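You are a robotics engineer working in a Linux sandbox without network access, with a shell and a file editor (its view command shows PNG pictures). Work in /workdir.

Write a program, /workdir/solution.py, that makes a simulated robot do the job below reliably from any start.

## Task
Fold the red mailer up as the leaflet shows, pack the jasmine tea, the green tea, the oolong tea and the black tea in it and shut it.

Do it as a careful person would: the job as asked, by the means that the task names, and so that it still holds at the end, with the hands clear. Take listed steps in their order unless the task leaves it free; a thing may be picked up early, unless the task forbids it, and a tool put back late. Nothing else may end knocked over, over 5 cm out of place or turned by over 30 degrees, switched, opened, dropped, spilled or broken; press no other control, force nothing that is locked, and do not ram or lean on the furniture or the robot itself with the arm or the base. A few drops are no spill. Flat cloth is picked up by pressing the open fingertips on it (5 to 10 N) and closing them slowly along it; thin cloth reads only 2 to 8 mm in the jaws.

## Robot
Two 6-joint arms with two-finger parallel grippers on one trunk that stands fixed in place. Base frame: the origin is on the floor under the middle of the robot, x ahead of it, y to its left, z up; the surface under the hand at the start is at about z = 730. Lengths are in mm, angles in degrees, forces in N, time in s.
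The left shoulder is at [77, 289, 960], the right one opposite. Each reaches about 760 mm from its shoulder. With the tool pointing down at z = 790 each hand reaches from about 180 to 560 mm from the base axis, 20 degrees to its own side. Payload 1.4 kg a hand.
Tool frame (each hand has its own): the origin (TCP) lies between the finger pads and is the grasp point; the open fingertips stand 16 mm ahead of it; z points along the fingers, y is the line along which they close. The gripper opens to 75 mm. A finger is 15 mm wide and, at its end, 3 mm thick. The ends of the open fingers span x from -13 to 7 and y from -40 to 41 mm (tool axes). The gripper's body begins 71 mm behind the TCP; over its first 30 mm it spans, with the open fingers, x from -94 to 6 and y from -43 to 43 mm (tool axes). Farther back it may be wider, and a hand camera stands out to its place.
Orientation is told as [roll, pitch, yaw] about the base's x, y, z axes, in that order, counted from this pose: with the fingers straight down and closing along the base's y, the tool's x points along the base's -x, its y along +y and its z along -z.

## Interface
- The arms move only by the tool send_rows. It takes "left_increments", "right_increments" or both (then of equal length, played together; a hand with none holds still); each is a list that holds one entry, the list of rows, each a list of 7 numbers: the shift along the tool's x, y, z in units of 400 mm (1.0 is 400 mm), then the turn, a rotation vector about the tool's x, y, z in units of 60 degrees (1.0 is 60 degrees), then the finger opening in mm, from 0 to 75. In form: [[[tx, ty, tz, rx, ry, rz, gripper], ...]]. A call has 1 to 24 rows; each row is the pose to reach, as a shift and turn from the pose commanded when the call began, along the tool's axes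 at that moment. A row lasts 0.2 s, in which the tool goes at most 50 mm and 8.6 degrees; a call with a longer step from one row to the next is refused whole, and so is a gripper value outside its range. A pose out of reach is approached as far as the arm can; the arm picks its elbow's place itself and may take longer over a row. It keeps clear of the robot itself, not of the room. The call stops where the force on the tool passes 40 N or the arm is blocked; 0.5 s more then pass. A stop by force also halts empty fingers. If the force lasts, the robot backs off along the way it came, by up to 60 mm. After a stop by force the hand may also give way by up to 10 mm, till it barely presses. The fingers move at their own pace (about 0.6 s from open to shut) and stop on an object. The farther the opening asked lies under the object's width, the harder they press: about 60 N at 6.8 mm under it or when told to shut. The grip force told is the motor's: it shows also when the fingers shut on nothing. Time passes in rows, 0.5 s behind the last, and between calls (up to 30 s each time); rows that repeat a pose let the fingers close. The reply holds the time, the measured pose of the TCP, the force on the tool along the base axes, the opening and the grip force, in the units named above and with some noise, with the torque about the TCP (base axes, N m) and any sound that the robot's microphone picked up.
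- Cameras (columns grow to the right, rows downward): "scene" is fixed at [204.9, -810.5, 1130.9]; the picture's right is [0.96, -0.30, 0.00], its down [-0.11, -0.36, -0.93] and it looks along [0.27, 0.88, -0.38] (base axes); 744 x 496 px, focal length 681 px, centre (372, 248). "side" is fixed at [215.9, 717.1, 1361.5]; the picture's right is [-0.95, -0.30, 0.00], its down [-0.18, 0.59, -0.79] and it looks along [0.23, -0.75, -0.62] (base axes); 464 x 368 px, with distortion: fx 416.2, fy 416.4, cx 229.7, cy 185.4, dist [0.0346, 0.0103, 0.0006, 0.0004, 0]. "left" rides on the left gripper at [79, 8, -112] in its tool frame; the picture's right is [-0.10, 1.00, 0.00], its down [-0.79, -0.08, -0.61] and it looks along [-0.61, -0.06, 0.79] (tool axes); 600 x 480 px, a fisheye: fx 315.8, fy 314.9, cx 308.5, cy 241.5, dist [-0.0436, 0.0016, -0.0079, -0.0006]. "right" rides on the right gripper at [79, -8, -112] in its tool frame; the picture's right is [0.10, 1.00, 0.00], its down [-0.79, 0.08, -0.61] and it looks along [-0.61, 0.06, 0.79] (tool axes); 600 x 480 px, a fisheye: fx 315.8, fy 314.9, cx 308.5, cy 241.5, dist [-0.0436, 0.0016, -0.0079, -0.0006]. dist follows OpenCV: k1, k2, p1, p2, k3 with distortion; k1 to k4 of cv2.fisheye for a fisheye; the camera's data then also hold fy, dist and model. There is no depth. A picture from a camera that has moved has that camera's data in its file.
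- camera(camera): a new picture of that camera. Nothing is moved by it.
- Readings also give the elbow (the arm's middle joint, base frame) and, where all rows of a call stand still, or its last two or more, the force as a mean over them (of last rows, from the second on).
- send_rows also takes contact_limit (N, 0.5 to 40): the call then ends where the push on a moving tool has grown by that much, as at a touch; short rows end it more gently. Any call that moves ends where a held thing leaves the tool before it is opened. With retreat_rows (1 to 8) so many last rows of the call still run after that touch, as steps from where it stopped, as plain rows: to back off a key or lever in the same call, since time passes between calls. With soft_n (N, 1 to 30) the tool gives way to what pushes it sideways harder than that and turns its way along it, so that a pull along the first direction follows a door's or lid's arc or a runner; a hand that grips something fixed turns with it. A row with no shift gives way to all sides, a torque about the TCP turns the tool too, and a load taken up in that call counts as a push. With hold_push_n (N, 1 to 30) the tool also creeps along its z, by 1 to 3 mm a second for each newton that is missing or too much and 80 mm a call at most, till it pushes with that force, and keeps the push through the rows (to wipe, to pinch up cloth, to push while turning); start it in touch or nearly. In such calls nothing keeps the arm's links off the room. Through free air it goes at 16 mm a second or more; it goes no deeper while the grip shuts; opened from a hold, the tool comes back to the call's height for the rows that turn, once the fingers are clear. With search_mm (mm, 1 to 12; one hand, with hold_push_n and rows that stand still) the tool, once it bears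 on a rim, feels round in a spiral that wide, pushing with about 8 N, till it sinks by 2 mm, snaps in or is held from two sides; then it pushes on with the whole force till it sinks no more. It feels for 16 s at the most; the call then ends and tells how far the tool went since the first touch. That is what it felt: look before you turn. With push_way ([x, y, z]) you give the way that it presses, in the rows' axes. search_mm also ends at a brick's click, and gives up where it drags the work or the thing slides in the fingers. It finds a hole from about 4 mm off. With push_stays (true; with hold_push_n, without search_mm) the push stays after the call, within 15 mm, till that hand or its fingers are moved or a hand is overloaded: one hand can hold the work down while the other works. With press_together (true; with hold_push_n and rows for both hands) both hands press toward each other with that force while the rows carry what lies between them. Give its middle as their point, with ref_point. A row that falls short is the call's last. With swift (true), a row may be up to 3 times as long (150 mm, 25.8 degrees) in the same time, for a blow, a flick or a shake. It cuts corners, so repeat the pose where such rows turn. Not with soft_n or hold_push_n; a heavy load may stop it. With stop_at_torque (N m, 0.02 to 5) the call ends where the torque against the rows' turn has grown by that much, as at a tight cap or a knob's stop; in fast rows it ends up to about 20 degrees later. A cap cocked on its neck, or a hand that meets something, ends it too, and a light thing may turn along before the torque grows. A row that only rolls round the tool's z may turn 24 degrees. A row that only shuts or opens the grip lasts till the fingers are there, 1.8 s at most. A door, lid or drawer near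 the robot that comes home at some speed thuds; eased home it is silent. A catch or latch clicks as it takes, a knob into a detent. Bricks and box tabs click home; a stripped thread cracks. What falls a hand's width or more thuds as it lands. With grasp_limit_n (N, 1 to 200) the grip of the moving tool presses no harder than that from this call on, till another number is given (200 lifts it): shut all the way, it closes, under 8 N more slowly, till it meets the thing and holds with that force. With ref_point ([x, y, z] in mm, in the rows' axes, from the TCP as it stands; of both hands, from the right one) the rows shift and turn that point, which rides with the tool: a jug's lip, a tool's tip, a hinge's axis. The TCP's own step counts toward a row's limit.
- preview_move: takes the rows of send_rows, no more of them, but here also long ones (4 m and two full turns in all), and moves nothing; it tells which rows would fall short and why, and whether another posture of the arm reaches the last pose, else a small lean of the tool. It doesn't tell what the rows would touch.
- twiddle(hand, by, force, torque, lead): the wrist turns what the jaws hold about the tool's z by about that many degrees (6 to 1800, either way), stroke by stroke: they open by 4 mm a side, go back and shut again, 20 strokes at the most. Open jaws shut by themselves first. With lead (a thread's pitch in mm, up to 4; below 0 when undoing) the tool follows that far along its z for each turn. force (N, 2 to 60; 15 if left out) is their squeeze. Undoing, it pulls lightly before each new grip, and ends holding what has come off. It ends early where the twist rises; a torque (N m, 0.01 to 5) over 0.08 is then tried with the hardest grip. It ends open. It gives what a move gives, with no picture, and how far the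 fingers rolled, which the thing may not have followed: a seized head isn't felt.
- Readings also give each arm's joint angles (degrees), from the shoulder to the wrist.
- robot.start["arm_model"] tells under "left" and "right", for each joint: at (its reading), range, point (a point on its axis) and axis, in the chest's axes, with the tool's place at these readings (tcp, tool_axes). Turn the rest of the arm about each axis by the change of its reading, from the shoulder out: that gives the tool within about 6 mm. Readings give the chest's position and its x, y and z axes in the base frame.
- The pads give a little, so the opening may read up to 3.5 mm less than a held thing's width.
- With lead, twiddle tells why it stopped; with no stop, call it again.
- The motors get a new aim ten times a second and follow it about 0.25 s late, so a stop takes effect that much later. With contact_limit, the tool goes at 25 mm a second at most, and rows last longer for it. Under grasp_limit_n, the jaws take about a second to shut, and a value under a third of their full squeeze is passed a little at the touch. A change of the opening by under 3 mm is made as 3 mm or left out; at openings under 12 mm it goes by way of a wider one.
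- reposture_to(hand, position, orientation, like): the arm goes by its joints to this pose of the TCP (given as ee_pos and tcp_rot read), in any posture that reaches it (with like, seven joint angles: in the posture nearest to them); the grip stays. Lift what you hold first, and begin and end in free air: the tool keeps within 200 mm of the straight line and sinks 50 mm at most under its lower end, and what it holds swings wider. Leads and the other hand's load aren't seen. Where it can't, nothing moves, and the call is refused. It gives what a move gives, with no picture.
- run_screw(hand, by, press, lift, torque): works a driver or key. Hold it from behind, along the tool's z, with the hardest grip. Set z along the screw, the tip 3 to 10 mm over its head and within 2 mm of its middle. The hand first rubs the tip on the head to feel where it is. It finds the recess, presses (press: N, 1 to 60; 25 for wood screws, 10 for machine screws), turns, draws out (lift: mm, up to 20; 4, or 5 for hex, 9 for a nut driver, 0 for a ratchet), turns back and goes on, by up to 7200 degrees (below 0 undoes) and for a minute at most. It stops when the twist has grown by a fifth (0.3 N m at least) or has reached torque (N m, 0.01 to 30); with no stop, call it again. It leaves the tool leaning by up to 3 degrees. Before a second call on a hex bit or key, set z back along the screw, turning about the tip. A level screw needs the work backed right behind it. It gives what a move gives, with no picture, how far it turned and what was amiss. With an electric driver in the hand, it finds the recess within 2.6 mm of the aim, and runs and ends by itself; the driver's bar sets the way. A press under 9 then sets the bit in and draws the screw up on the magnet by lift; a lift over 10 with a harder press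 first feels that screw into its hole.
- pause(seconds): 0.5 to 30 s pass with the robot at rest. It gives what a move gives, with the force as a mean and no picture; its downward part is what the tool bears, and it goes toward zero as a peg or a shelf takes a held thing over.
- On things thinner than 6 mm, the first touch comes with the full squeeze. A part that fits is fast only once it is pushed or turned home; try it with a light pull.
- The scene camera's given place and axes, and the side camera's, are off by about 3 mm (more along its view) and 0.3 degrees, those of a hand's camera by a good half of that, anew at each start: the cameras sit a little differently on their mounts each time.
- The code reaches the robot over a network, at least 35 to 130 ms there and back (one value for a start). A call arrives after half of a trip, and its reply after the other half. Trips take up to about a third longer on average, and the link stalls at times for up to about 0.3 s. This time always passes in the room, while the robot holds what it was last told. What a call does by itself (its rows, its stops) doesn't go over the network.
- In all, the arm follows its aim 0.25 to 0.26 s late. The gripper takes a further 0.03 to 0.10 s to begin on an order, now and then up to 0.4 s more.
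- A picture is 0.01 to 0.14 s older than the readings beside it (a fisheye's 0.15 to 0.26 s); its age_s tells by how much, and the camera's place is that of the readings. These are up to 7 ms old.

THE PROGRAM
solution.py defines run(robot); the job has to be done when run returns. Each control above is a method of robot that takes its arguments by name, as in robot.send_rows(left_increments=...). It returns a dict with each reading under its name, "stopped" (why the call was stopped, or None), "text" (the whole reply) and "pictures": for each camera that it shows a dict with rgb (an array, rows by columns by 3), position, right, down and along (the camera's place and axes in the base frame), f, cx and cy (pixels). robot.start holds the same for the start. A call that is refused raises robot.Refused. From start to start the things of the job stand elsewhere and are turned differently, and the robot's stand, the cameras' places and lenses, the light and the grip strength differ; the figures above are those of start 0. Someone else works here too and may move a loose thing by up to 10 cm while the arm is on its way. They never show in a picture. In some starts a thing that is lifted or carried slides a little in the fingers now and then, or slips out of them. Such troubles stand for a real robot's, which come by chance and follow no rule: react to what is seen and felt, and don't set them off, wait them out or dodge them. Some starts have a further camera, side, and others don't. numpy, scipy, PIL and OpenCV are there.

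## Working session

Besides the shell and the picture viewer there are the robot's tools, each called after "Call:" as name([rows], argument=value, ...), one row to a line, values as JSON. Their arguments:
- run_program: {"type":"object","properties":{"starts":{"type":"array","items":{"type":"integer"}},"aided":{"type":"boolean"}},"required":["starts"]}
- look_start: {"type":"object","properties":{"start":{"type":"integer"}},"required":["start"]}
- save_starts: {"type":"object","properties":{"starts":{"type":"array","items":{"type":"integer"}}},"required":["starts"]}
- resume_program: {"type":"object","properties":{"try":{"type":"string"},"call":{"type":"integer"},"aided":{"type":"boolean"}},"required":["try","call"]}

Start 0 reads:
clock: 0.0
left_ee_pos: [316.5, 104.3, 968.5]
left_tcp_rot: [-0.4, -0.2, -0.8]
left_wrist_force: [-0.9, -0.4, 0.3]
left_ft_torque: [-0.01, 0.01, -0.01]
left_finger_gap: 75.0
left_gripper_force: 0.1
left_joint angles: [33.1, 18.8, 0.0, 85.1, 75.7, 89.8, 32.3]
left_elbow: [148.0, 243.0, 1210.1]
right_ee_pos: [346.4, -188.0, 939.3]
right_tcp_rot: [0.9, 0.0, 0.5]
right_wrist_force: [0.1, -0.6, -0.7]
right_ft_torque: [0.02, 0.01, -0.01]
right_finger_gap: 75.0
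right_gripper_force: 0.1
right_joint angles: [18.4, 17.1, 0.0, 94.1, 68.5, 89.1, 17.9]
right_elbow: [153.0, -269.0, 1212.0]
chest position: [0.3, -0.3, 960.0]
chest axes: [[1.0, 0.0, 0.0], [0.0, 1.0, 0.0], [0.0, 0.0, 1.0]]
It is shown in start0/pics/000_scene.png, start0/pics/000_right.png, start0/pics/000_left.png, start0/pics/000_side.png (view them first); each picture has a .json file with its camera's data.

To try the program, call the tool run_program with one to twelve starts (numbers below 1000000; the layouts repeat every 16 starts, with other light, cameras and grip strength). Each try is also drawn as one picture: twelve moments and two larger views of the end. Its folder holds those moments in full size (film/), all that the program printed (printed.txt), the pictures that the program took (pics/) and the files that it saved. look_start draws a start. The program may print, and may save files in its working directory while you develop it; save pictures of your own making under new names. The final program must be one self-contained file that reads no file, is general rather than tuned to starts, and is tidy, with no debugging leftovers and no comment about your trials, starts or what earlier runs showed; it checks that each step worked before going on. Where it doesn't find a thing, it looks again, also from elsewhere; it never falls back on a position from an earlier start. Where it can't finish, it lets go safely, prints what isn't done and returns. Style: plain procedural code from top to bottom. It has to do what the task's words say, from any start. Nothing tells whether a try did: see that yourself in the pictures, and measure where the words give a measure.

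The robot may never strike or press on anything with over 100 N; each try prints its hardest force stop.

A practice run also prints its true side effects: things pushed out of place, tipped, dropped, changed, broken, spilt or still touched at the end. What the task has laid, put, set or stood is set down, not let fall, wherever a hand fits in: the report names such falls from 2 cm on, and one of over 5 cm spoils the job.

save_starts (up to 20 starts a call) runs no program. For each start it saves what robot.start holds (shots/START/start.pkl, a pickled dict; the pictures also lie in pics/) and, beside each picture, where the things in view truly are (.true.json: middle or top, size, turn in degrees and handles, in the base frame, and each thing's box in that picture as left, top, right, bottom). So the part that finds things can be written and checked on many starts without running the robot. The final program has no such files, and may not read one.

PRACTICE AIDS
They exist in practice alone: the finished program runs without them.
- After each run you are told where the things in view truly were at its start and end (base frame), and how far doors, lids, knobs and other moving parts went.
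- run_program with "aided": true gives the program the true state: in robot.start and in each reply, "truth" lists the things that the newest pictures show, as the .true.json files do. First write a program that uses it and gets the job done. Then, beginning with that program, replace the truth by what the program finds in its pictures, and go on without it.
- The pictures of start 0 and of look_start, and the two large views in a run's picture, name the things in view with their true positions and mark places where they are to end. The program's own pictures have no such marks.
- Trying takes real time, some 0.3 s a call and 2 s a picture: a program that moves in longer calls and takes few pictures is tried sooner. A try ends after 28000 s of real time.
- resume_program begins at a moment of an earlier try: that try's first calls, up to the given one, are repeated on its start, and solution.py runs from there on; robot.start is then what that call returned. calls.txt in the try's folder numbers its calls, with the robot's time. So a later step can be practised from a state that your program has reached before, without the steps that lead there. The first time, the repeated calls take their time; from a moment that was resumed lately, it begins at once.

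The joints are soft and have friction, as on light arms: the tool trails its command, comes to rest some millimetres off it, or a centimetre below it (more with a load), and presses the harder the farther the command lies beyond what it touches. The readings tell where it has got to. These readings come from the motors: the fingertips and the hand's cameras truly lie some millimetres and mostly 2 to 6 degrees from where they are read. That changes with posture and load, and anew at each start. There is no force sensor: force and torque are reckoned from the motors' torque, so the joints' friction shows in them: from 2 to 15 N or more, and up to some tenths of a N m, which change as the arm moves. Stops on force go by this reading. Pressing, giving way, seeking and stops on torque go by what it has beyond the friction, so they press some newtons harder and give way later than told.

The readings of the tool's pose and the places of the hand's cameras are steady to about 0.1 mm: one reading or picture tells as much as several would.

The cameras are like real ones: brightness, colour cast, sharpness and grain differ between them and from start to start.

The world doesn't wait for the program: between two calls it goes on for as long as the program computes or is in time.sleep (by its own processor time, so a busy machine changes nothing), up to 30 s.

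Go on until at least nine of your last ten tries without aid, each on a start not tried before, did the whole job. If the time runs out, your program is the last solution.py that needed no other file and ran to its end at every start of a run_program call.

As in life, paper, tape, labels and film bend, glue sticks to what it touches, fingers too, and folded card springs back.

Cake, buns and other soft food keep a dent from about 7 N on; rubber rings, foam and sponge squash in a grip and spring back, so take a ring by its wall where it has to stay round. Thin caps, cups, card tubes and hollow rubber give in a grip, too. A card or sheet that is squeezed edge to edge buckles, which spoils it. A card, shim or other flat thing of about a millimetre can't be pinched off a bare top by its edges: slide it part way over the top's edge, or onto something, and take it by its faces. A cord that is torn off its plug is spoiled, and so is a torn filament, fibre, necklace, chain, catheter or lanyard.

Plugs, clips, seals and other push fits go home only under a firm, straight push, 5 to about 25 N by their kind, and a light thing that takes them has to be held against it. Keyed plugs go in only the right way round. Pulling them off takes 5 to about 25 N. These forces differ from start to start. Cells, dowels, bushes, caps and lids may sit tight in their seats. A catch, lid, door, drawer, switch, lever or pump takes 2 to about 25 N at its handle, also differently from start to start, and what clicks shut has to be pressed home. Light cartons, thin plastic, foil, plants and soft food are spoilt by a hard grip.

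```bash
cd /workdir; ls -laR . | head -60; nproc; free -g; python3 -c "import numpy, scipy, cv2, PIL; print(numpy.__version__, scipy.__version__, cv2.__version__, PIL.__version__)"
```

```text
.:
total 16
drwxr-xr-x  4 agent agent 4096 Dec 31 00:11 .
drwxr-xr-x 22 root  root  4096 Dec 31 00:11 ..
drwxr-xr-x  2 agent agent 4096 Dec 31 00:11 pics
drwxr-xr-x  3 agent agent 4096 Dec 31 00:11 start0

./pics:
total 8
drwxr-xr-x 2 agent agent 4096 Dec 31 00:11 .
drwxr-xr-x 4 agent agent 4096 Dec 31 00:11 ..

./start0:
total 12
drwxr-xr-x 3 agent agent 4096 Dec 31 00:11 .
drwxr-xr-x 4 agent agent 4096 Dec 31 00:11 ..
drwxr-xr-x 2 agent agent 4096 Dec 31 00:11 pics

./start0/pics:
total 1588
drwxr-xr-x 2 agent agent   4096 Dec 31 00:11 .
drwxr-xr-x 3 agent agent   4096 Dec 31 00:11 ..
-rw-r--r-- 1 agent agent    275 Jan  1  1970 000_left.json
-rw-r--r-- 1 agent agent 379030 Jan  1  1970 000_left.png
-rw-r--r-- 1 agent agent    275 Jan  1  1970 000_right.json
-rw-r--r-- 1 agent agent 357961 Jan  1  1970 000_right.png
-rw-r--r-- 1 agent agent    196 Jan  1  1970 000_scene.json
-rw-r--r-- 1 agent agent 630855 Jan  1  1970 000_scene.png
-rw-r--r-- 1 agent agent    272 Jan  1  1970 000_side.json
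-rw-r--r-- 1 agent agent 225034 Jan  1  1970 000_side.png
2
               total        used        free      shared  buff/cache   available
Mem:               3           0           3           0           0           3
Swap:              0           0           0
2.3.5 1.16.1 4.12.0 12.3.0
```

View /workdir/start0/pics/000_scene.png

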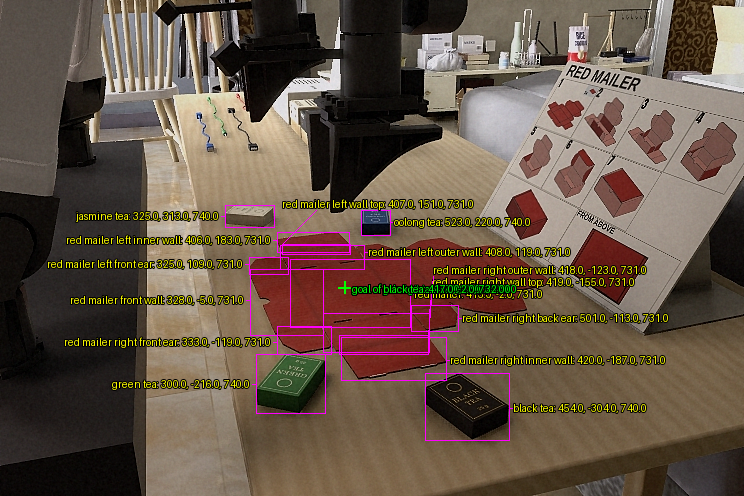

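View /workdir/start0/pics/000_right.png

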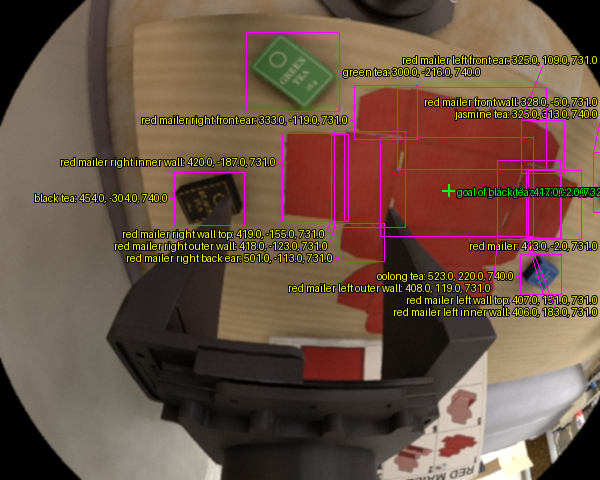

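View /workdir/start0/pics/000_left.png

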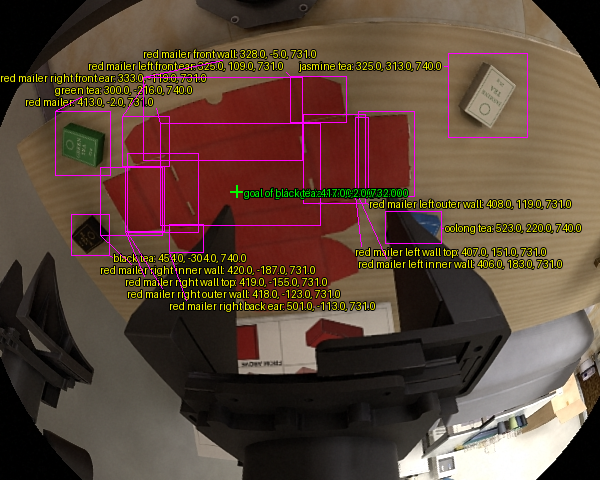

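View /workdir/start0/pics/000_side.png

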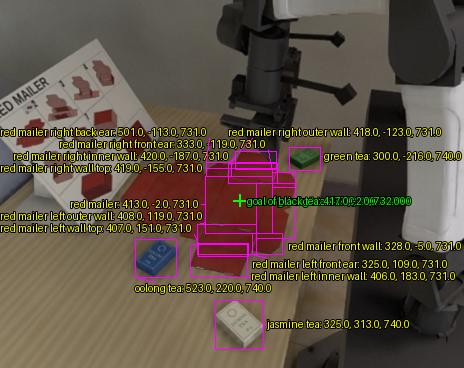

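Call:
save_starts(starts=[0,1,2,3,4,5,6,7,8,9,10,11,12,13,14,15])

```text
shots/0: start.pkl, pics/000_scene.true.json, pics/000_right.true.json, pics/000_left.true.json, pics/000_side.true.json
shots/1: start.pkl, pics/000_scene.true.json, pics/000_right.true.json, pics/000_left.true.json, pics/000_side.true.json
shots/2: start.pkl, pics/000_scene.true.json, pics/000_right.true.json, pics/000_left.true.json, pics/000_side.true.json
shots/3: start.pkl, pics/000_scene.true.json, pics/000_right.true.json, pics/000_left.true.json, pics/000_side.true.json
shots/4: start.pkl, pics/000_scene.true.json, pics/000_right.true.json, pics/000_left.true.json, pics/000_side.true.json
shots/5: start.pkl, pics/000_scene.true.json, pics/000_right.true.json, pics/000_left.true.json, pics/000_side.true.json
shots/6: start.pkl, pics/000_scene.true.json, pics/000_right.true.json, pics/000_left.true.json, pics/000_side.true.json
shots/7: start.pkl, pics/000_scene.true.json, pics/000_right.true.json, pics/000_left.true.json, pics/000_side.true.json
shots/8: start.pkl, pics/000_scene.true.json, pics/000_right.true.json, pics/000_left.true.json, pics/000_side.true.json
shots/9: start.pkl, pics/000_scene.true.json, pics/000_right.true.json, pics/000_left.true.json, pics/000_side.true.json
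shots/10: start.pkl, pics/000_scene.true.json, pics/000_right.true.json, pics/000_left.true.json, pics/000_side.true.json
shots/11: start.pkl, pics/000_scene.true.json, pics/000_right.true.json, pics/000_left.true.json, pics/000_side.true.json
shots/12: start.pkl, pics/000_scene.true.json, pics/000_right.true.json, pics/000_left.true.json, pics/000_side.true.json
shots/13: start.pkl, pics/000_scene.true.json, pics/000_right.true.json, pics/000_left.true.json, pics/000_side.true.json
shots/14: start.pkl, pics/000_scene.true.json, pics/000_right.true.json, pics/000_left.true.json, pics/000_side.true.json
shots/15: start.pkl, pics/000_scene.true.json, pics/000_right.true.json, pics/000_left.true.json, pics/000_side.true.json
```

```bash
cd /workdir; cat start0/pics/*.json; ls -R . | head -100
```

```text
{"position": [237.5, 113.1, 1079.7], "right": [0.1121, 0.9937, -0.0058], "down": [0.7851, -0.085, 0.6135], "along": [0.6092, -0.0733, -0.7896], "f": 315.8, "cx": 308.5, "cy": 241.5, "fy": 314.9, "dist": [-0.0436, 0.0016, -0.0079, -0.0006], "model": "fisheye", "age_s": 0.234}{"position": [267.5, -199.2, 1051.4], "right": [-0.1051, 0.9943, 0.0163], "down": [0.7881, 0.0733, 0.6112], "along": [0.6065, 0.0771, -0.7914], "f": 315.8, "cx": 308.5, "cy": 241.5, "fy": 314.9, "dist": [-0.0436, 0.0016, -0.0079, -0.0006], "model": "fisheye", "age_s": 0.188}{"position": [204.9, -810.5, 1130.9], "right": [0.9551, -0.2961, 0.0], "down": [-0.1118, -0.3606, -0.926], "along": [0.2742, 0.8845, -0.3776], "f": 681.4, "cx": 372.0, "cy": 248.0, "age_s": 0.026}{"position": [215.9, 717.1, 1361.5], "right": [-0.955, -0.2965, 0.0], "down": [-0.1829, 0.5892, -0.787], "along": [0.2334, -0.7516, -0.6169], "f": 416.2, "cx": 229.7, "cy": 185.4, "fy": 416.4, "dist": [0.0346, 0.0103, 0.0006, 0.0004, 0], "model":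 "radial", "age_s": 0.034}.:
pics
shots
start0

./pics:

./shots:
0
1
10
11
12
13
14
15
2
3
4
5
6
7
8
9

./shots/0:
pics
start.pkl

./shots/0/pics:
000_left.json
000_left.png
000_left.true.json
000_right.json
000_right.png
000_right.true.json
000_scene.json
000_scene.png
000_scene.true.json
000_side.json
000_side.png
000_side.true.json

./shots/1:
pics
start.pkl

./shots/1/pics:
000_left.json
000_left.png
000_left.true.json
000_right.json
000_right.png
000_right.true.json
000_scene.json
000_scene.png
000_scene.true.json
000_side.json
000_side.png
000_side.true.json

./shots/10:
pics
start.pkl

./shots/10/pics:
000_left.json
000_left.png
000_left.true.json
000_right.json
000_right.png
000_right.true.json
000_scene.json
000_scene.png
000_scene.true.json
000_side.json
000_side.png
000_side.true.json

./shots/11:
pics
start.pkl

./shots/11/pics:
000_left.json
000_left.png
000_left.true.json
000_right.json
000_right.png
000_right.true.json
000_scene.json
000_scene.png
000_scene.true.json
000_side.json
000_side.png
000_side.true.json

./shots/12:
pics
start.pkl
```

```bash
cd /workdir; cat shots/0/pics/000_scene.true.json; echo; python3 -c "
import pickle
s=pickle.load(open('shots/0/start.pkl','rb'))
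for k,v in s.items():
    if k=='pictures':
        for c,p in v.items(): print(c,{a:(b.shape if a=='rgb' else b) for a,b in p.items()})
    else: print(k,v)
"
```

```text
{"time_s": 0.0, "things": [{"name": "red mailer", "centre": [413.0, -2.0, 731.0], "size": [184.0, 112.0, 2.0], "yaw": -88.0, "tilt": 0, "foot_top_z": [730.0, 732.0], "box": [290, 259, 410, 327]}, {"name": "jasmine tea", "centre": [325.0, 313.0, 740.0], "size": [46.0, 70.0, 20.0], "yaw": -120.0, "tilt": 0, "foot_top_z": [730.0, 750.0], "box": [225, 205, 274, 227]}, {"name": "red mailer inside", "top": [417.0, -2.0, 732.0], "size": [142.0, 86.0], "yaw": -88.0}, {"name": "green tea", "centre": [300.0, -216.0, 740.0], "size": [46.0, 70.0, 20.0], "yaw": 145.0, "tilt": 0, "foot_top_z": [730.0, 750.0], "box": [256, 354, 325, 413]}, {"name": "oolong tea", "centre": [523.0, 220.0, 740.0], "size": [46.0, 70.0, 20.0], "yaw": 164.0, "tilt": 0, "foot_top_z": [730.0, 750.0], "box": [361, 210, 390, 235]}, {"name": "black tea", "centre": [454.0, -304.0, 740.0], "size": [46.0, 70.0, 20.0], "yaw": 18.0, "tilt": 0, "foot_top_z": [730.0, 750.0], "box": [425, 373, 509, 440]}, {"name": "red mailer right inner wall", "centre": [420.0, -187.0, 731.0], "handles": [[421.0, -208.0, 731.0]], "moves": "turns", "axis": [-1.0, -0.04, 0.0], "pivot": [419.0, -158.0, 731.0], "now": 0.0, "shut_open": [90.0, 0.0], "box": [341, 337, 446, 380]}, {"name": "red mailer right front ear", "centre": [333.0, -119.0, 731.0], "handles": [[338.0, -138.0, 731.0]], "moves": "turns", "axis": [-1.0, -0.04, 0.0], "pivot": [330.0, -94.0, 731.0], "now": -0.0, "shut_open": [90.0, 0.0], "box": [277, 326, 331, 354]}, {"name": "red mailer right wall top", "centre": [419.0, -155.0, 731.0], "moves": "turns", "axis": [-1.0, -0.04, 0.0], "pivot": [419.0, -152.0,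 731.0], "now": 0.0, "shut_open": [90.0, 0.0], "box": [339, 335, 428, 354]}, {"name": "red mailer right outer wall", "centre": [418.0, -123.0, 731.0], "moves": "turns", "axis": [-1.0, -0.04, 0.0], "pivot": [416.0, -94.0, 731.0], "now": -0.0, "shut_open": [90.0, 0.0], "box": [323, 313, 429, 352]}, {"name": "red mailer left front ear", "centre": [325.0, 109.0, 731.0], "handles": [[328.0, 128.0, 731.0]], "moves": "turns", "axis": [1.0, 0.04, 0.0], "pivot": [323.0, 84.0, 731.0], "now": -0.0, "shut_open": [90.0, 0.0], "box": [249, 257, 288, 274]}, {"name": "red mailer left outer wall", "centre": [408.0, 119.0, 731.0], "moves": "turns", "axis": [1.0, 0.04, 0.0], "pivot": [409.0, 90.0, 731.0], "now": -0.0, "shut_open": [90.0, 0.0], "box": [280, 245, 364, 269]}, {"name": "red mailer front wall", "centre": [328.0, -5.0, 731.0], "moves": "turns", "axis": [-0.04, 1.0, 0.0], "pivot": [357.0, -4.0, 731.0], "now": 0.0, "shut_open": [90.0, 0.0], "box": [250, 269, 323, 335]}, {"name": "red mailer left wall top", "centre": [407.0, 151.0, 731.0], "moves": "turns", "axis": [1.0, 0.04, 0.0], "pivot": [407.0, 148.0, 731.0], "now": 0.0, "shut_open": [90.0, 0.0], "box": [282, 244, 350, 254]}, {"name": "red mailer left inner wall", "centre": [406.0, 183.0, 731.0], "handles": [[405.0, 204.0, 731.0]], "moves": "turns", "axis": [1.0, 0.04, 0.0], "pivot": [407.0, 154.0, 731.0], "now": 0.0, "shut_open": [90.0, 0.0], "box": [277, 232, 349, 252]}, {"name": "red mailer right back ear", "centre": [501.0, -113.0, 731.0], "handles": [[498.0, -132.0, 731.0]], "moves": "turns", "axis": [-1.0, -0.04, 0.0], "pivot": [502.0, -88.0, 731.0], "now": 0.0, "shut_open": [90.0, 0.0], "box": [411, 305, 458, 331]}]}
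stopped None
text clock: 0.0
left_ee_pos: [316.5, 104.3, 968.5]
left_tcp_rot: [-0.4, -0.2, -0.8]
left_wrist_force: [-0.9, -0.4, 0.3]
left_ft_torque: [-0.01, 0.01, -0.01]
left_finger_gap: 75.0
left_gripper_force: 0.1
left_joint angles: [33.1, 18.8, 0.0, 85.1, 75.7, 89.8, 32.3]
left_elbow: [148.0, 243.0, 1210.1]
right_ee_pos: [346.4, -188.0, 939.3]
right_tcp_rot: [0.9, 0.0, 0.5]
right_wrist_force: [0.1, -0.6, -0.7]
right_ft_torque: [0.02, 0.01, -0.01]
right_finger_gap: 75.0
right_gripper_force: 0.1
right_joint angles: [18.4, 17.1, 0.0, 94.1, 68.5, 89.1, 17.9]
right_elbow: [153.0, -269.0, 1212.0]
chest position: [0.3, -0.3, 960.0]
chest axes: [[1.0, 0.0, 0.0], [0.0, 1.0, 0.0], [0.0, 0.0, 1.0]]
clock 0.0
left_ee_pos [316.5, 104.3, 968.5]
left_tcp_rot [-0.4, -0.2, -0.8]
left_wrist_force [-0.9, -0.4, 0.3]
left_ft_torque [-0.01, 0.01, -0.01]
left_finger_gap 75.0
left_gripper_force 0.1
left_joint angles [33.1, 18.8, 0.0, 85.1, 75.7, 89.8, 32.3]
left_elbow [148.0, 243.0, 1210.1]
right_ee_pos [346.4, -188.0, 939.3]
right_tcp_rot [0.9, 0.0, 0.5]
right_wrist_force [0.1, -0.6, -0.7]
right_ft_torque [0.02, 0.01, -0.01]
right_finger_gap 75.0
right_gripper_force 0.1
right_joint angles [18.4, 17.1, 0.0, 94.1, 68.5, 89.1, 17.9]
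right_elbow [153.0, -269.0, 1212.0]
chest position [0.3, -0.3, 960.0]
chest axes [[1.0, 0.0, 0.0], [0.0, 1.0, 0.0], [0.0, 0.0, 1.0]]
scene {'position': array([ 204.9, -810.5, 1130.9]), 'right': array([ 0.9551, -0.2961,  0.    ]), 'down': array([-0.1118, -0.3606, -0.926 ]), 'along': array([ 0.2742,  0.8845, -0.3776]), 'f': 681.4, 'cx': 372.0, 'cy': 248.0, 'age_s': 0.026, 'rgb': (496, 744, 3)}
right {'position': array([ 267.5, -199.2, 1051.4]), 'right': array([-0.1051,  0.9943,  0.0163]), 'down': array([0.7881, 0.0733, 0.6112]), 'along': array([ 0.6065,  0.0771, -0.7914]), 'f': 315.8, 'cx': 308.5, 'cy': 241.5, 'fy': 314.9, 'dist': array([-0.0436,  0.0016, -0.0079, -0.0006]), 'model': 'fisheye', 'age_s': 0.188, 'rgb': (480, 600, 3)}
left {'position': array([ 237.5,  113.1, 1079.7]), 'right': array([ 0.1121,  0.9937, -0.0058]), 'down': array([ 0.7851, -0.085 ,  0.6135]), 'along': array([ 0.6092, -0.0733, -0.7896]), 'f': 315.8, 'cx': 308.5, 'cy': 241.5, 'fy': 314.9, 'dist': array([-0.0436,  0.0016, -0.0079, -0.0006]), 'model': 'fisheye', 'age_s': 0.234, 'rgb': (480, 600, 3)}
side {'position': array([ 215.9,  717.1, 1361.5]), 'right': array([-0.955 , -0.2965,  0.    ]), 'down': array([-0.1829,  0.5892, -0.787 ]), 'along': array([ 0.2334, -0.7516, -0.6169]), 'f': 416.2, 'cx': 229.7, 'cy': 185.4, 'fy': 416.4, 'dist': array([0.0346, 0.0103, 0.0006, 0.0004, 0.    ]), 'model': 'radial', 'age_s': 0.034, 'rgb': (368, 464, 3)}
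arm_model {'left': {'at': [33.07, 18.85, 0.0, 85.13, 75.67, 89.78, 32.31], 'range': [[-148.0, 173.0], [-88.0, 118.0], [0.0, 0.0], [2.0, 175.0], [-88.0, 88.0], [2.0, 178.0], [-118.0, 118.0]], 'point': [[60.0, 300.0, -40.9], [76.7, 289.1, 0.0], [76.7, 289.1, 0.0], [148.2, 242.5, 249.8], [359.6, 104.9, 248.9], [393.1, 83.1, 175.2], [360.1, 104.4, 139.6]], 'axis': [[0.0, 0.0, -1.0], [0.5457, 0.838, 0.0], [0.0, 0.0, 0.0], [0.5457, 0.838, 0.0], [0.5457, 0.838, 0.0], [0.838, -0.5457, 0.0061], [-0.0031, 0.0065, 1.0]], 'slides': [False, False, False, False, False, False, False], 'tcp': [316.5, 104.2, 8.5], 'tool_axes': [[-0.9999, 0.0134, -0.0032], [0.0134, 0.9999, -0.0065], [0.0031, -0.0065, -1.0]]}, 'right': {'at': [18.36, 17.14, 0.0, 94.1, 68.52, 89.15, 17.85], 'range': [[-148.0, 173.0], [-88.0, 118.0], [0.0, 0.0], [2.0, 175.0], [-88.0, 88.0], [2.0, 178.0], [-118.0, 118.0]], 'point': [[60.0, -300.0, -40.9], [79.0, -293.7, 0.0], [79.0, -293.7, 0.0], [152.8, -269.2, 252.3], [390.2, -190.4, 219.4], [428.0, -177.9, 145.6], [390.5, -189.8, 110.1]], 'axis': [[0.0, 0.0, 1.0], [-0.315, 0.9491, 0.0], [0.0, 0.0, 0.0], [-0.315, 0.9491, 0.0], [-0.315, 0.9491, 0.0], [-0.9491, -0.315, -0.0041], [-0.0008, 0.0155, -0.9999]], 'slides': [False, False, False, False, False, False, False], 'tcp': [346.3, -188.1, -20.8], 'tool_axes': [[-1.0, -0.0089, 0.0007], [-0.0089, 0.9998, 0.0155], [-0.0008, 0.0155, -0.9999]]}}
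```

View /workdir/shots/0/pics/000_scene.png

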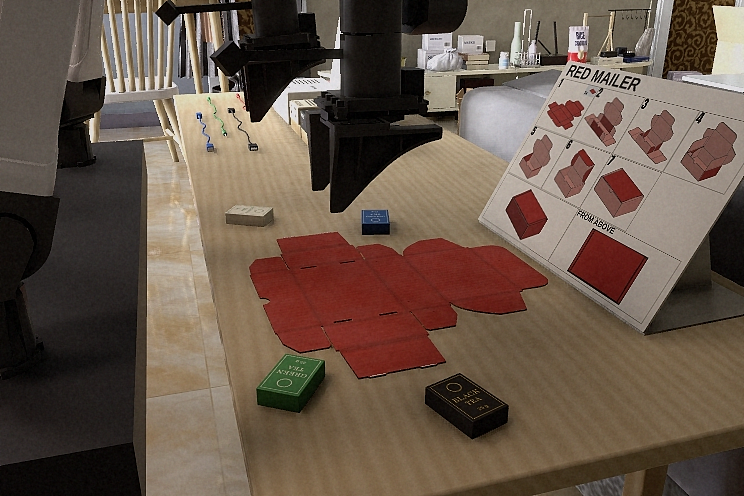

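```bash
cd /workdir; mkdir -p tmp; cat > tmp/a.py <<'E'
import cv2, numpy as np, json
im=cv2.imread('shots/0/pics/000_scene.png')
src=np.float32([[567,60],[790,102],[645,333],[479,222]])
dst=np.float32([[0,0],[1400,0],[1400,1000],[0,1000]])
H=cv2.getPerspectiveTransform(src,dst)
cv2.imwrite('tmp/leaf.png',cv2.warpPerspective(im,H,(1400,1000),flags=cv2.INTER_CUBIC))
ims=[cv2.imread(f'shots/{i}/pics/000_scene.png') for i in range(16)]
for k in range(2):
    rows=[np.hstack([cv2.resize(ims[k*8+r*2+c],(744,496)) for c in range(2)]) for r in range(4)]
    cv2.imwrite(f'tmp/all{k}.png',np.vstack(rows))
for i in range(16):
    seen={}
    for c in ['scene','left','right','side']:
        try: t=json.load(open(f'shots/{i}/pics/000_{c}.true.json'))
        except: continue
        for th in t['things']: seen[th['name']]=th
    print(i,[ (n,t.get('centre',t.get('top')),t.get('size'),t.get('yaw')) for n,t in seen.items() if 'size' in t])
    print('   ',[n for n,t in seen.items() if 'size' not in t].__len__())
E
python3 tmp/a.py
```

```text
0 [('red mailer', [413.0, -2.0, 731.0], [184.0, 112.0, 2.0], -88.0), ('jasmine tea', [325.0, 313.0, 740.0], [46.0, 70.0, 20.0], -120.0), ('red mailer inside', [417.0, -2.0, 732.0], [142.0, 86.0], -88.0), ('green tea', [300.0, -216.0, 740.0], [46.0, 70.0, 20.0], 145.0), ('oolong tea', [523.0, 220.0, 740.0], [46.0, 70.0, 20.0], 164.0), ('black tea', [454.0, -304.0, 740.0], [46.0, 70.0, 20.0], 18.0)]
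    10
1 [('red mailer', [333.0, -17.0, 731.0], [184.0, 112.0, 2.0], -107.0), ('jasmine tea', [250.0, 349.0, 740.0], [46.0, 70.0, 20.0], -163.0), ('red mailer inside', [337.0, -19.0, 732.0], [142.0, 86.0], -107.0), ('green tea', [354.0, -274.0, 740.0], [46.0, 70.0, 20.0], 140.0), ('oolong tea', [361.0, 295.0, 740.0], [46.0, 70.0, 20.0], -147.0), ('black tea', [464.0, -277.0, 740.0], [46.0, 70.0, 20.0], -173.0)]
    10
2 [('red mailer', [425.0, -145.0, 731.0], [184.0, 112.0, 2.0], -68.0), ('jasmine tea', [581.0, 240.0, 740.0], [46.0, 70.0, 20.0], -18.0), ('red mailer inside', [429.0, -144.0, 732.0], [142.0, 86.0], -68.0), ('green tea', [445.0, -438.0, 740.0], [46.0, 70.0, 20.0], 117.0), ('oolong tea', [480.0, 175.0, 740.0], [46.0, 70.0, 20.0], -55.0), ('black tea', [657.0, -346.0, 740.0], [46.0, 70.0, 20.0], 92.0)]
    10
3 [('red mailer', [396.0, 21.0, 731.0], [184.0, 112.0, 2.0], -90.0), ('jasmine tea', [573.0, 353.0, 740.0], [46.0, 70.0, 20.0], -98.0), ('red mailer inside', [400.0, 21.0, 732.0], [142.0, 86.0], -90.0), ('green tea', [296.0, -237.0, 740.0], [46.0, 70.0, 20.0], -1.0), ('oolong tea', [545.0, 238.0, 740.0], [46.0, 70.0, 20.0], -115.0), ('black tea', [443.0, -276.0, 740.0], [46.0, 70.0, 20.0], -45.0)]
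    10
4 [('red mailer', [296.0, -53.0, 731.0], [184.0, 112.0, 2.0], -99.0), ('jasmine tea', [511.0, 282.0, 740.0], [46.0, 70.0, 20.0], -83.0), ('red mailer inside', [300.0, -54.0, 732.0], [142.0, 86.0], -99.0), ('green tea', [366.0, -350.0, 740.0], [46.0, 70.0, 20.0], 116.0), ('oolong tea', [469.0, 139.0, 740.0], [46.0, 70.0, 20.0], -40.0), ('black tea', [499.0, -331.0, 740.0], [46.0, 70.0, 20.0], 33.0)]
    10
5 [('red mailer', [415.0, 71.0, 731.0], [184.0, 112.0, 2.0], -120.0), ('jasmine tea', [356.0, 379.0, 740.0], [46.0, 70.0, 20.0], 64.0), ('red mailer inside', [418.0, 69.0, 732.0], [142.0, 86.0], -120.0), ('green tea', [425.0, -173.0, 740.0], [46.0, 70.0, 20.0], 81.0), ('oolong tea', [625.0, 275.0, 740.0], [46.0, 70.0, 20.0], 138.0), ('black tea', [582.0, -200.0, 740.0], [46.0, 70.0, 20.0], -122.0)]
    10
6 [('red mailer', [377.0, -31.0, 731.0], [184.0, 112.0, 2.0], -88.0), ('jasmine tea', [469.0, 258.0, 740.0], [46.0, 70.0, 20.0], -90.0), ('red mailer inside', [381.0, -31.0, 732.0], [142.0, 86.0], -88.0), ('green tea', [577.0, -320.0, 740.0], [46.0, 70.0, 20.0], -141.0), ('oolong tea', [625.0, 261.0, 740.0], [46.0, 70.0, 20.0], 128.0), ('black tea', [279.0, -320.0, 740.0], [46.0, 70.0, 20.0], -158.0)]
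    10
7 [('red mailer', [512.0, 68.0, 731.0], [184.0, 112.0, 2.0], 35.0), ('jasmine tea', [379.0, 385.0, 740.0], [46.0, 70.0, 20.0], -9.0), ('red mailer inside', [510.0, 71.0, 732.0], [142.0, 86.0], 35.0), ('green tea', [518.0, -226.0, 740.0], [46.0, 70.0, 20.0], -66.0), ('oolong tea', [485.0, 439.0, 740.0], [46.0, 70.0, 20.0], 48.0), ('black tea', [648.0, -211.0, 740.0], [46.0, 70.0, 20.0], 121.0)]
    10
8 [('red mailer', [325.0, 32.0, 731.0], [184.0, 112.0, 2.0], -118.0), ('jasmine tea', [497.0, 277.0, 740.0], [46.0, 70.0, 20.0], 107.0), ('red mailer inside', [328.0, 30.0, 732.0], [142.0, 86.0], -118.0), ('green tea', [315.0, -230.0, 740.0], [46.0, 70.0, 20.0], 30.0), ('oolong tea', [270.0, 315.0, 740.0], [46.0, 70.0, 20.0], -53.0), ('black tea', [414.0, -290.0, 740.0], [46.0, 70.0, 20.0], -119.0)]
    10
9 [('red mailer', [412.0, -80.0, 731.0], [184.0, 112.0, 2.0], -87.0), ('jasmine tea', [514.0, 211.0, 740.0], [46.0, 70.0, 20.0], 100.0), ('red mailer inside', [416.0, -80.0, 732.0], [142.0, 86.0], -87.0), ('green tea', [384.0, -367.0, 740.0], [46.0, 70.0, 20.0], -18.0), ('oolong tea', [308.0, 197.0, 740.0], [46.0, 70.0, 20.0], -148.0), ('black tea', [532.0, -325.0, 740.0], [46.0, 70.0, 20.0], 164.0)]
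    10
10 [('red mailer', [429.0, -10.0, 731.0], [184.0, 112.0, 2.0], -104.0), ('jasmine tea', [498.0, 382.0, 740.0], [46.0, 70.0, 20.0], -92.0), ('red mailer inside', [433.0, -11.0, 732.0], [142.0, 86.0], -104.0), ('green tea', [570.0, -277.0, 740.0], [46.0, 70.0, 20.0], -25.0), ('oolong tea', [486.0, 298.0, 740.0], [46.0, 70.0, 20.0], -105.0), ('black tea', [475.0, -250.0, 740.0], [46.0, 70.0, 20.0], 130.0)]
    10
11 [('red mailer', [363.0, -151.0, 731.0], [184.0, 112.0, 2.0], -67.0), ('jasmine tea', [445.0, 68.0, 740.0], [46.0, 70.0, 20.0], 155.0), ('red mailer inside', [367.0, -149.0, 732.0], [142.0, 86.0], -67.0), ('green tea', [374.0, -422.0, 740.0], [46.0, 70.0, 20.0], -23.0), ('oolong tea', [433.0, 241.0, 740.0], [46.0, 70.0, 20.0], 141.0), ('black tea', [242.0, -378.0, 740.0], [46.0, 70.0, 20.0], 160.0)]
    10
12 [('red mailer', [406.0, -111.0, 731.0], [184.0, 112.0, 2.0], -77.0), ('jasmine tea', [410.0, 177.0, 740.0], [46.0, 70.0, 20.0], 101.0), ('red mailer inside', [409.0, -110.0, 732.0], [142.0, 86.0], -77.0), ('green tea', [447.0, -388.0, 740.0], [46.0, 70.0, 20.0], 134.0), ('oolong tea', [583.0, 250.0, 740.0], [46.0, 70.0, 20.0], -154.0), ('black tea', [623.0, -278.0, 740.0], [46.0, 70.0, 20.0], -139.0)]
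    10
13 [('red mailer', [429.0, 10.0, 731.0], [184.0, 112.0, 2.0], -112.0), ('jasmine tea', [649.0, 160.0, 740.0], [46.0, 70.0, 20.0], 169.0), ('red mailer inside', [433.0, 9.0, 732.0], [142.0, 86.0], -112.0), ('green tea', [516.0, -367.0, 740.0], [46.0, 70.0, 20.0], 104.0), ('oolong tea', [552.0, 320.0, 740.0], [46.0, 70.0, 20.0], -130.0), ('black tea', [412.0, -253.0, 740.0], [46.0, 70.0, 20.0], 44.0)]
    10
14 [('red mailer', [336.0, -97.0, 731.0], [184.0, 112.0, 2.0], -118.0), ('jasmine tea', [309.0, 151.0, 740.0], [46.0, 70.0, 20.0], 2.0), ('red mailer inside', [340.0, -99.0, 732.0], [142.0, 86.0], -118.0), ('green tea', [289.0, -415.0, 740.0], [46.0, 70.0, 20.0], 135.0), ('oolong tea', [525.0, 167.0, 740.0], [46.0, 70.0, 20.0], 132.0), ('black tea', [527.0, -395.0, 740.0], [46.0, 70.0, 20.0], 7.0)]
    10
15 [('red mailer', [349.0, -144.0, 731.0], [184.0, 112.0, 2.0], -117.0), ('jasmine tea', [367.0, 148.0, 740.0], [46.0, 70.0, 20.0], 84.0), ('red mailer inside', [353.0, -146.0, 732.0], [142.0, 86.0], -117.0), ('green tea', [434.0, -366.0, 740.0], [46.0, 70.0, 20.0], -111.0), ('oolong tea', [268.0, 123.0, 740.0], [46.0, 70.0, 20.0], -10.0), ('black tea', [623.0, -372.0, 740.0], [46.0, 70.0, 20.0], 25.0)]
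    10
```

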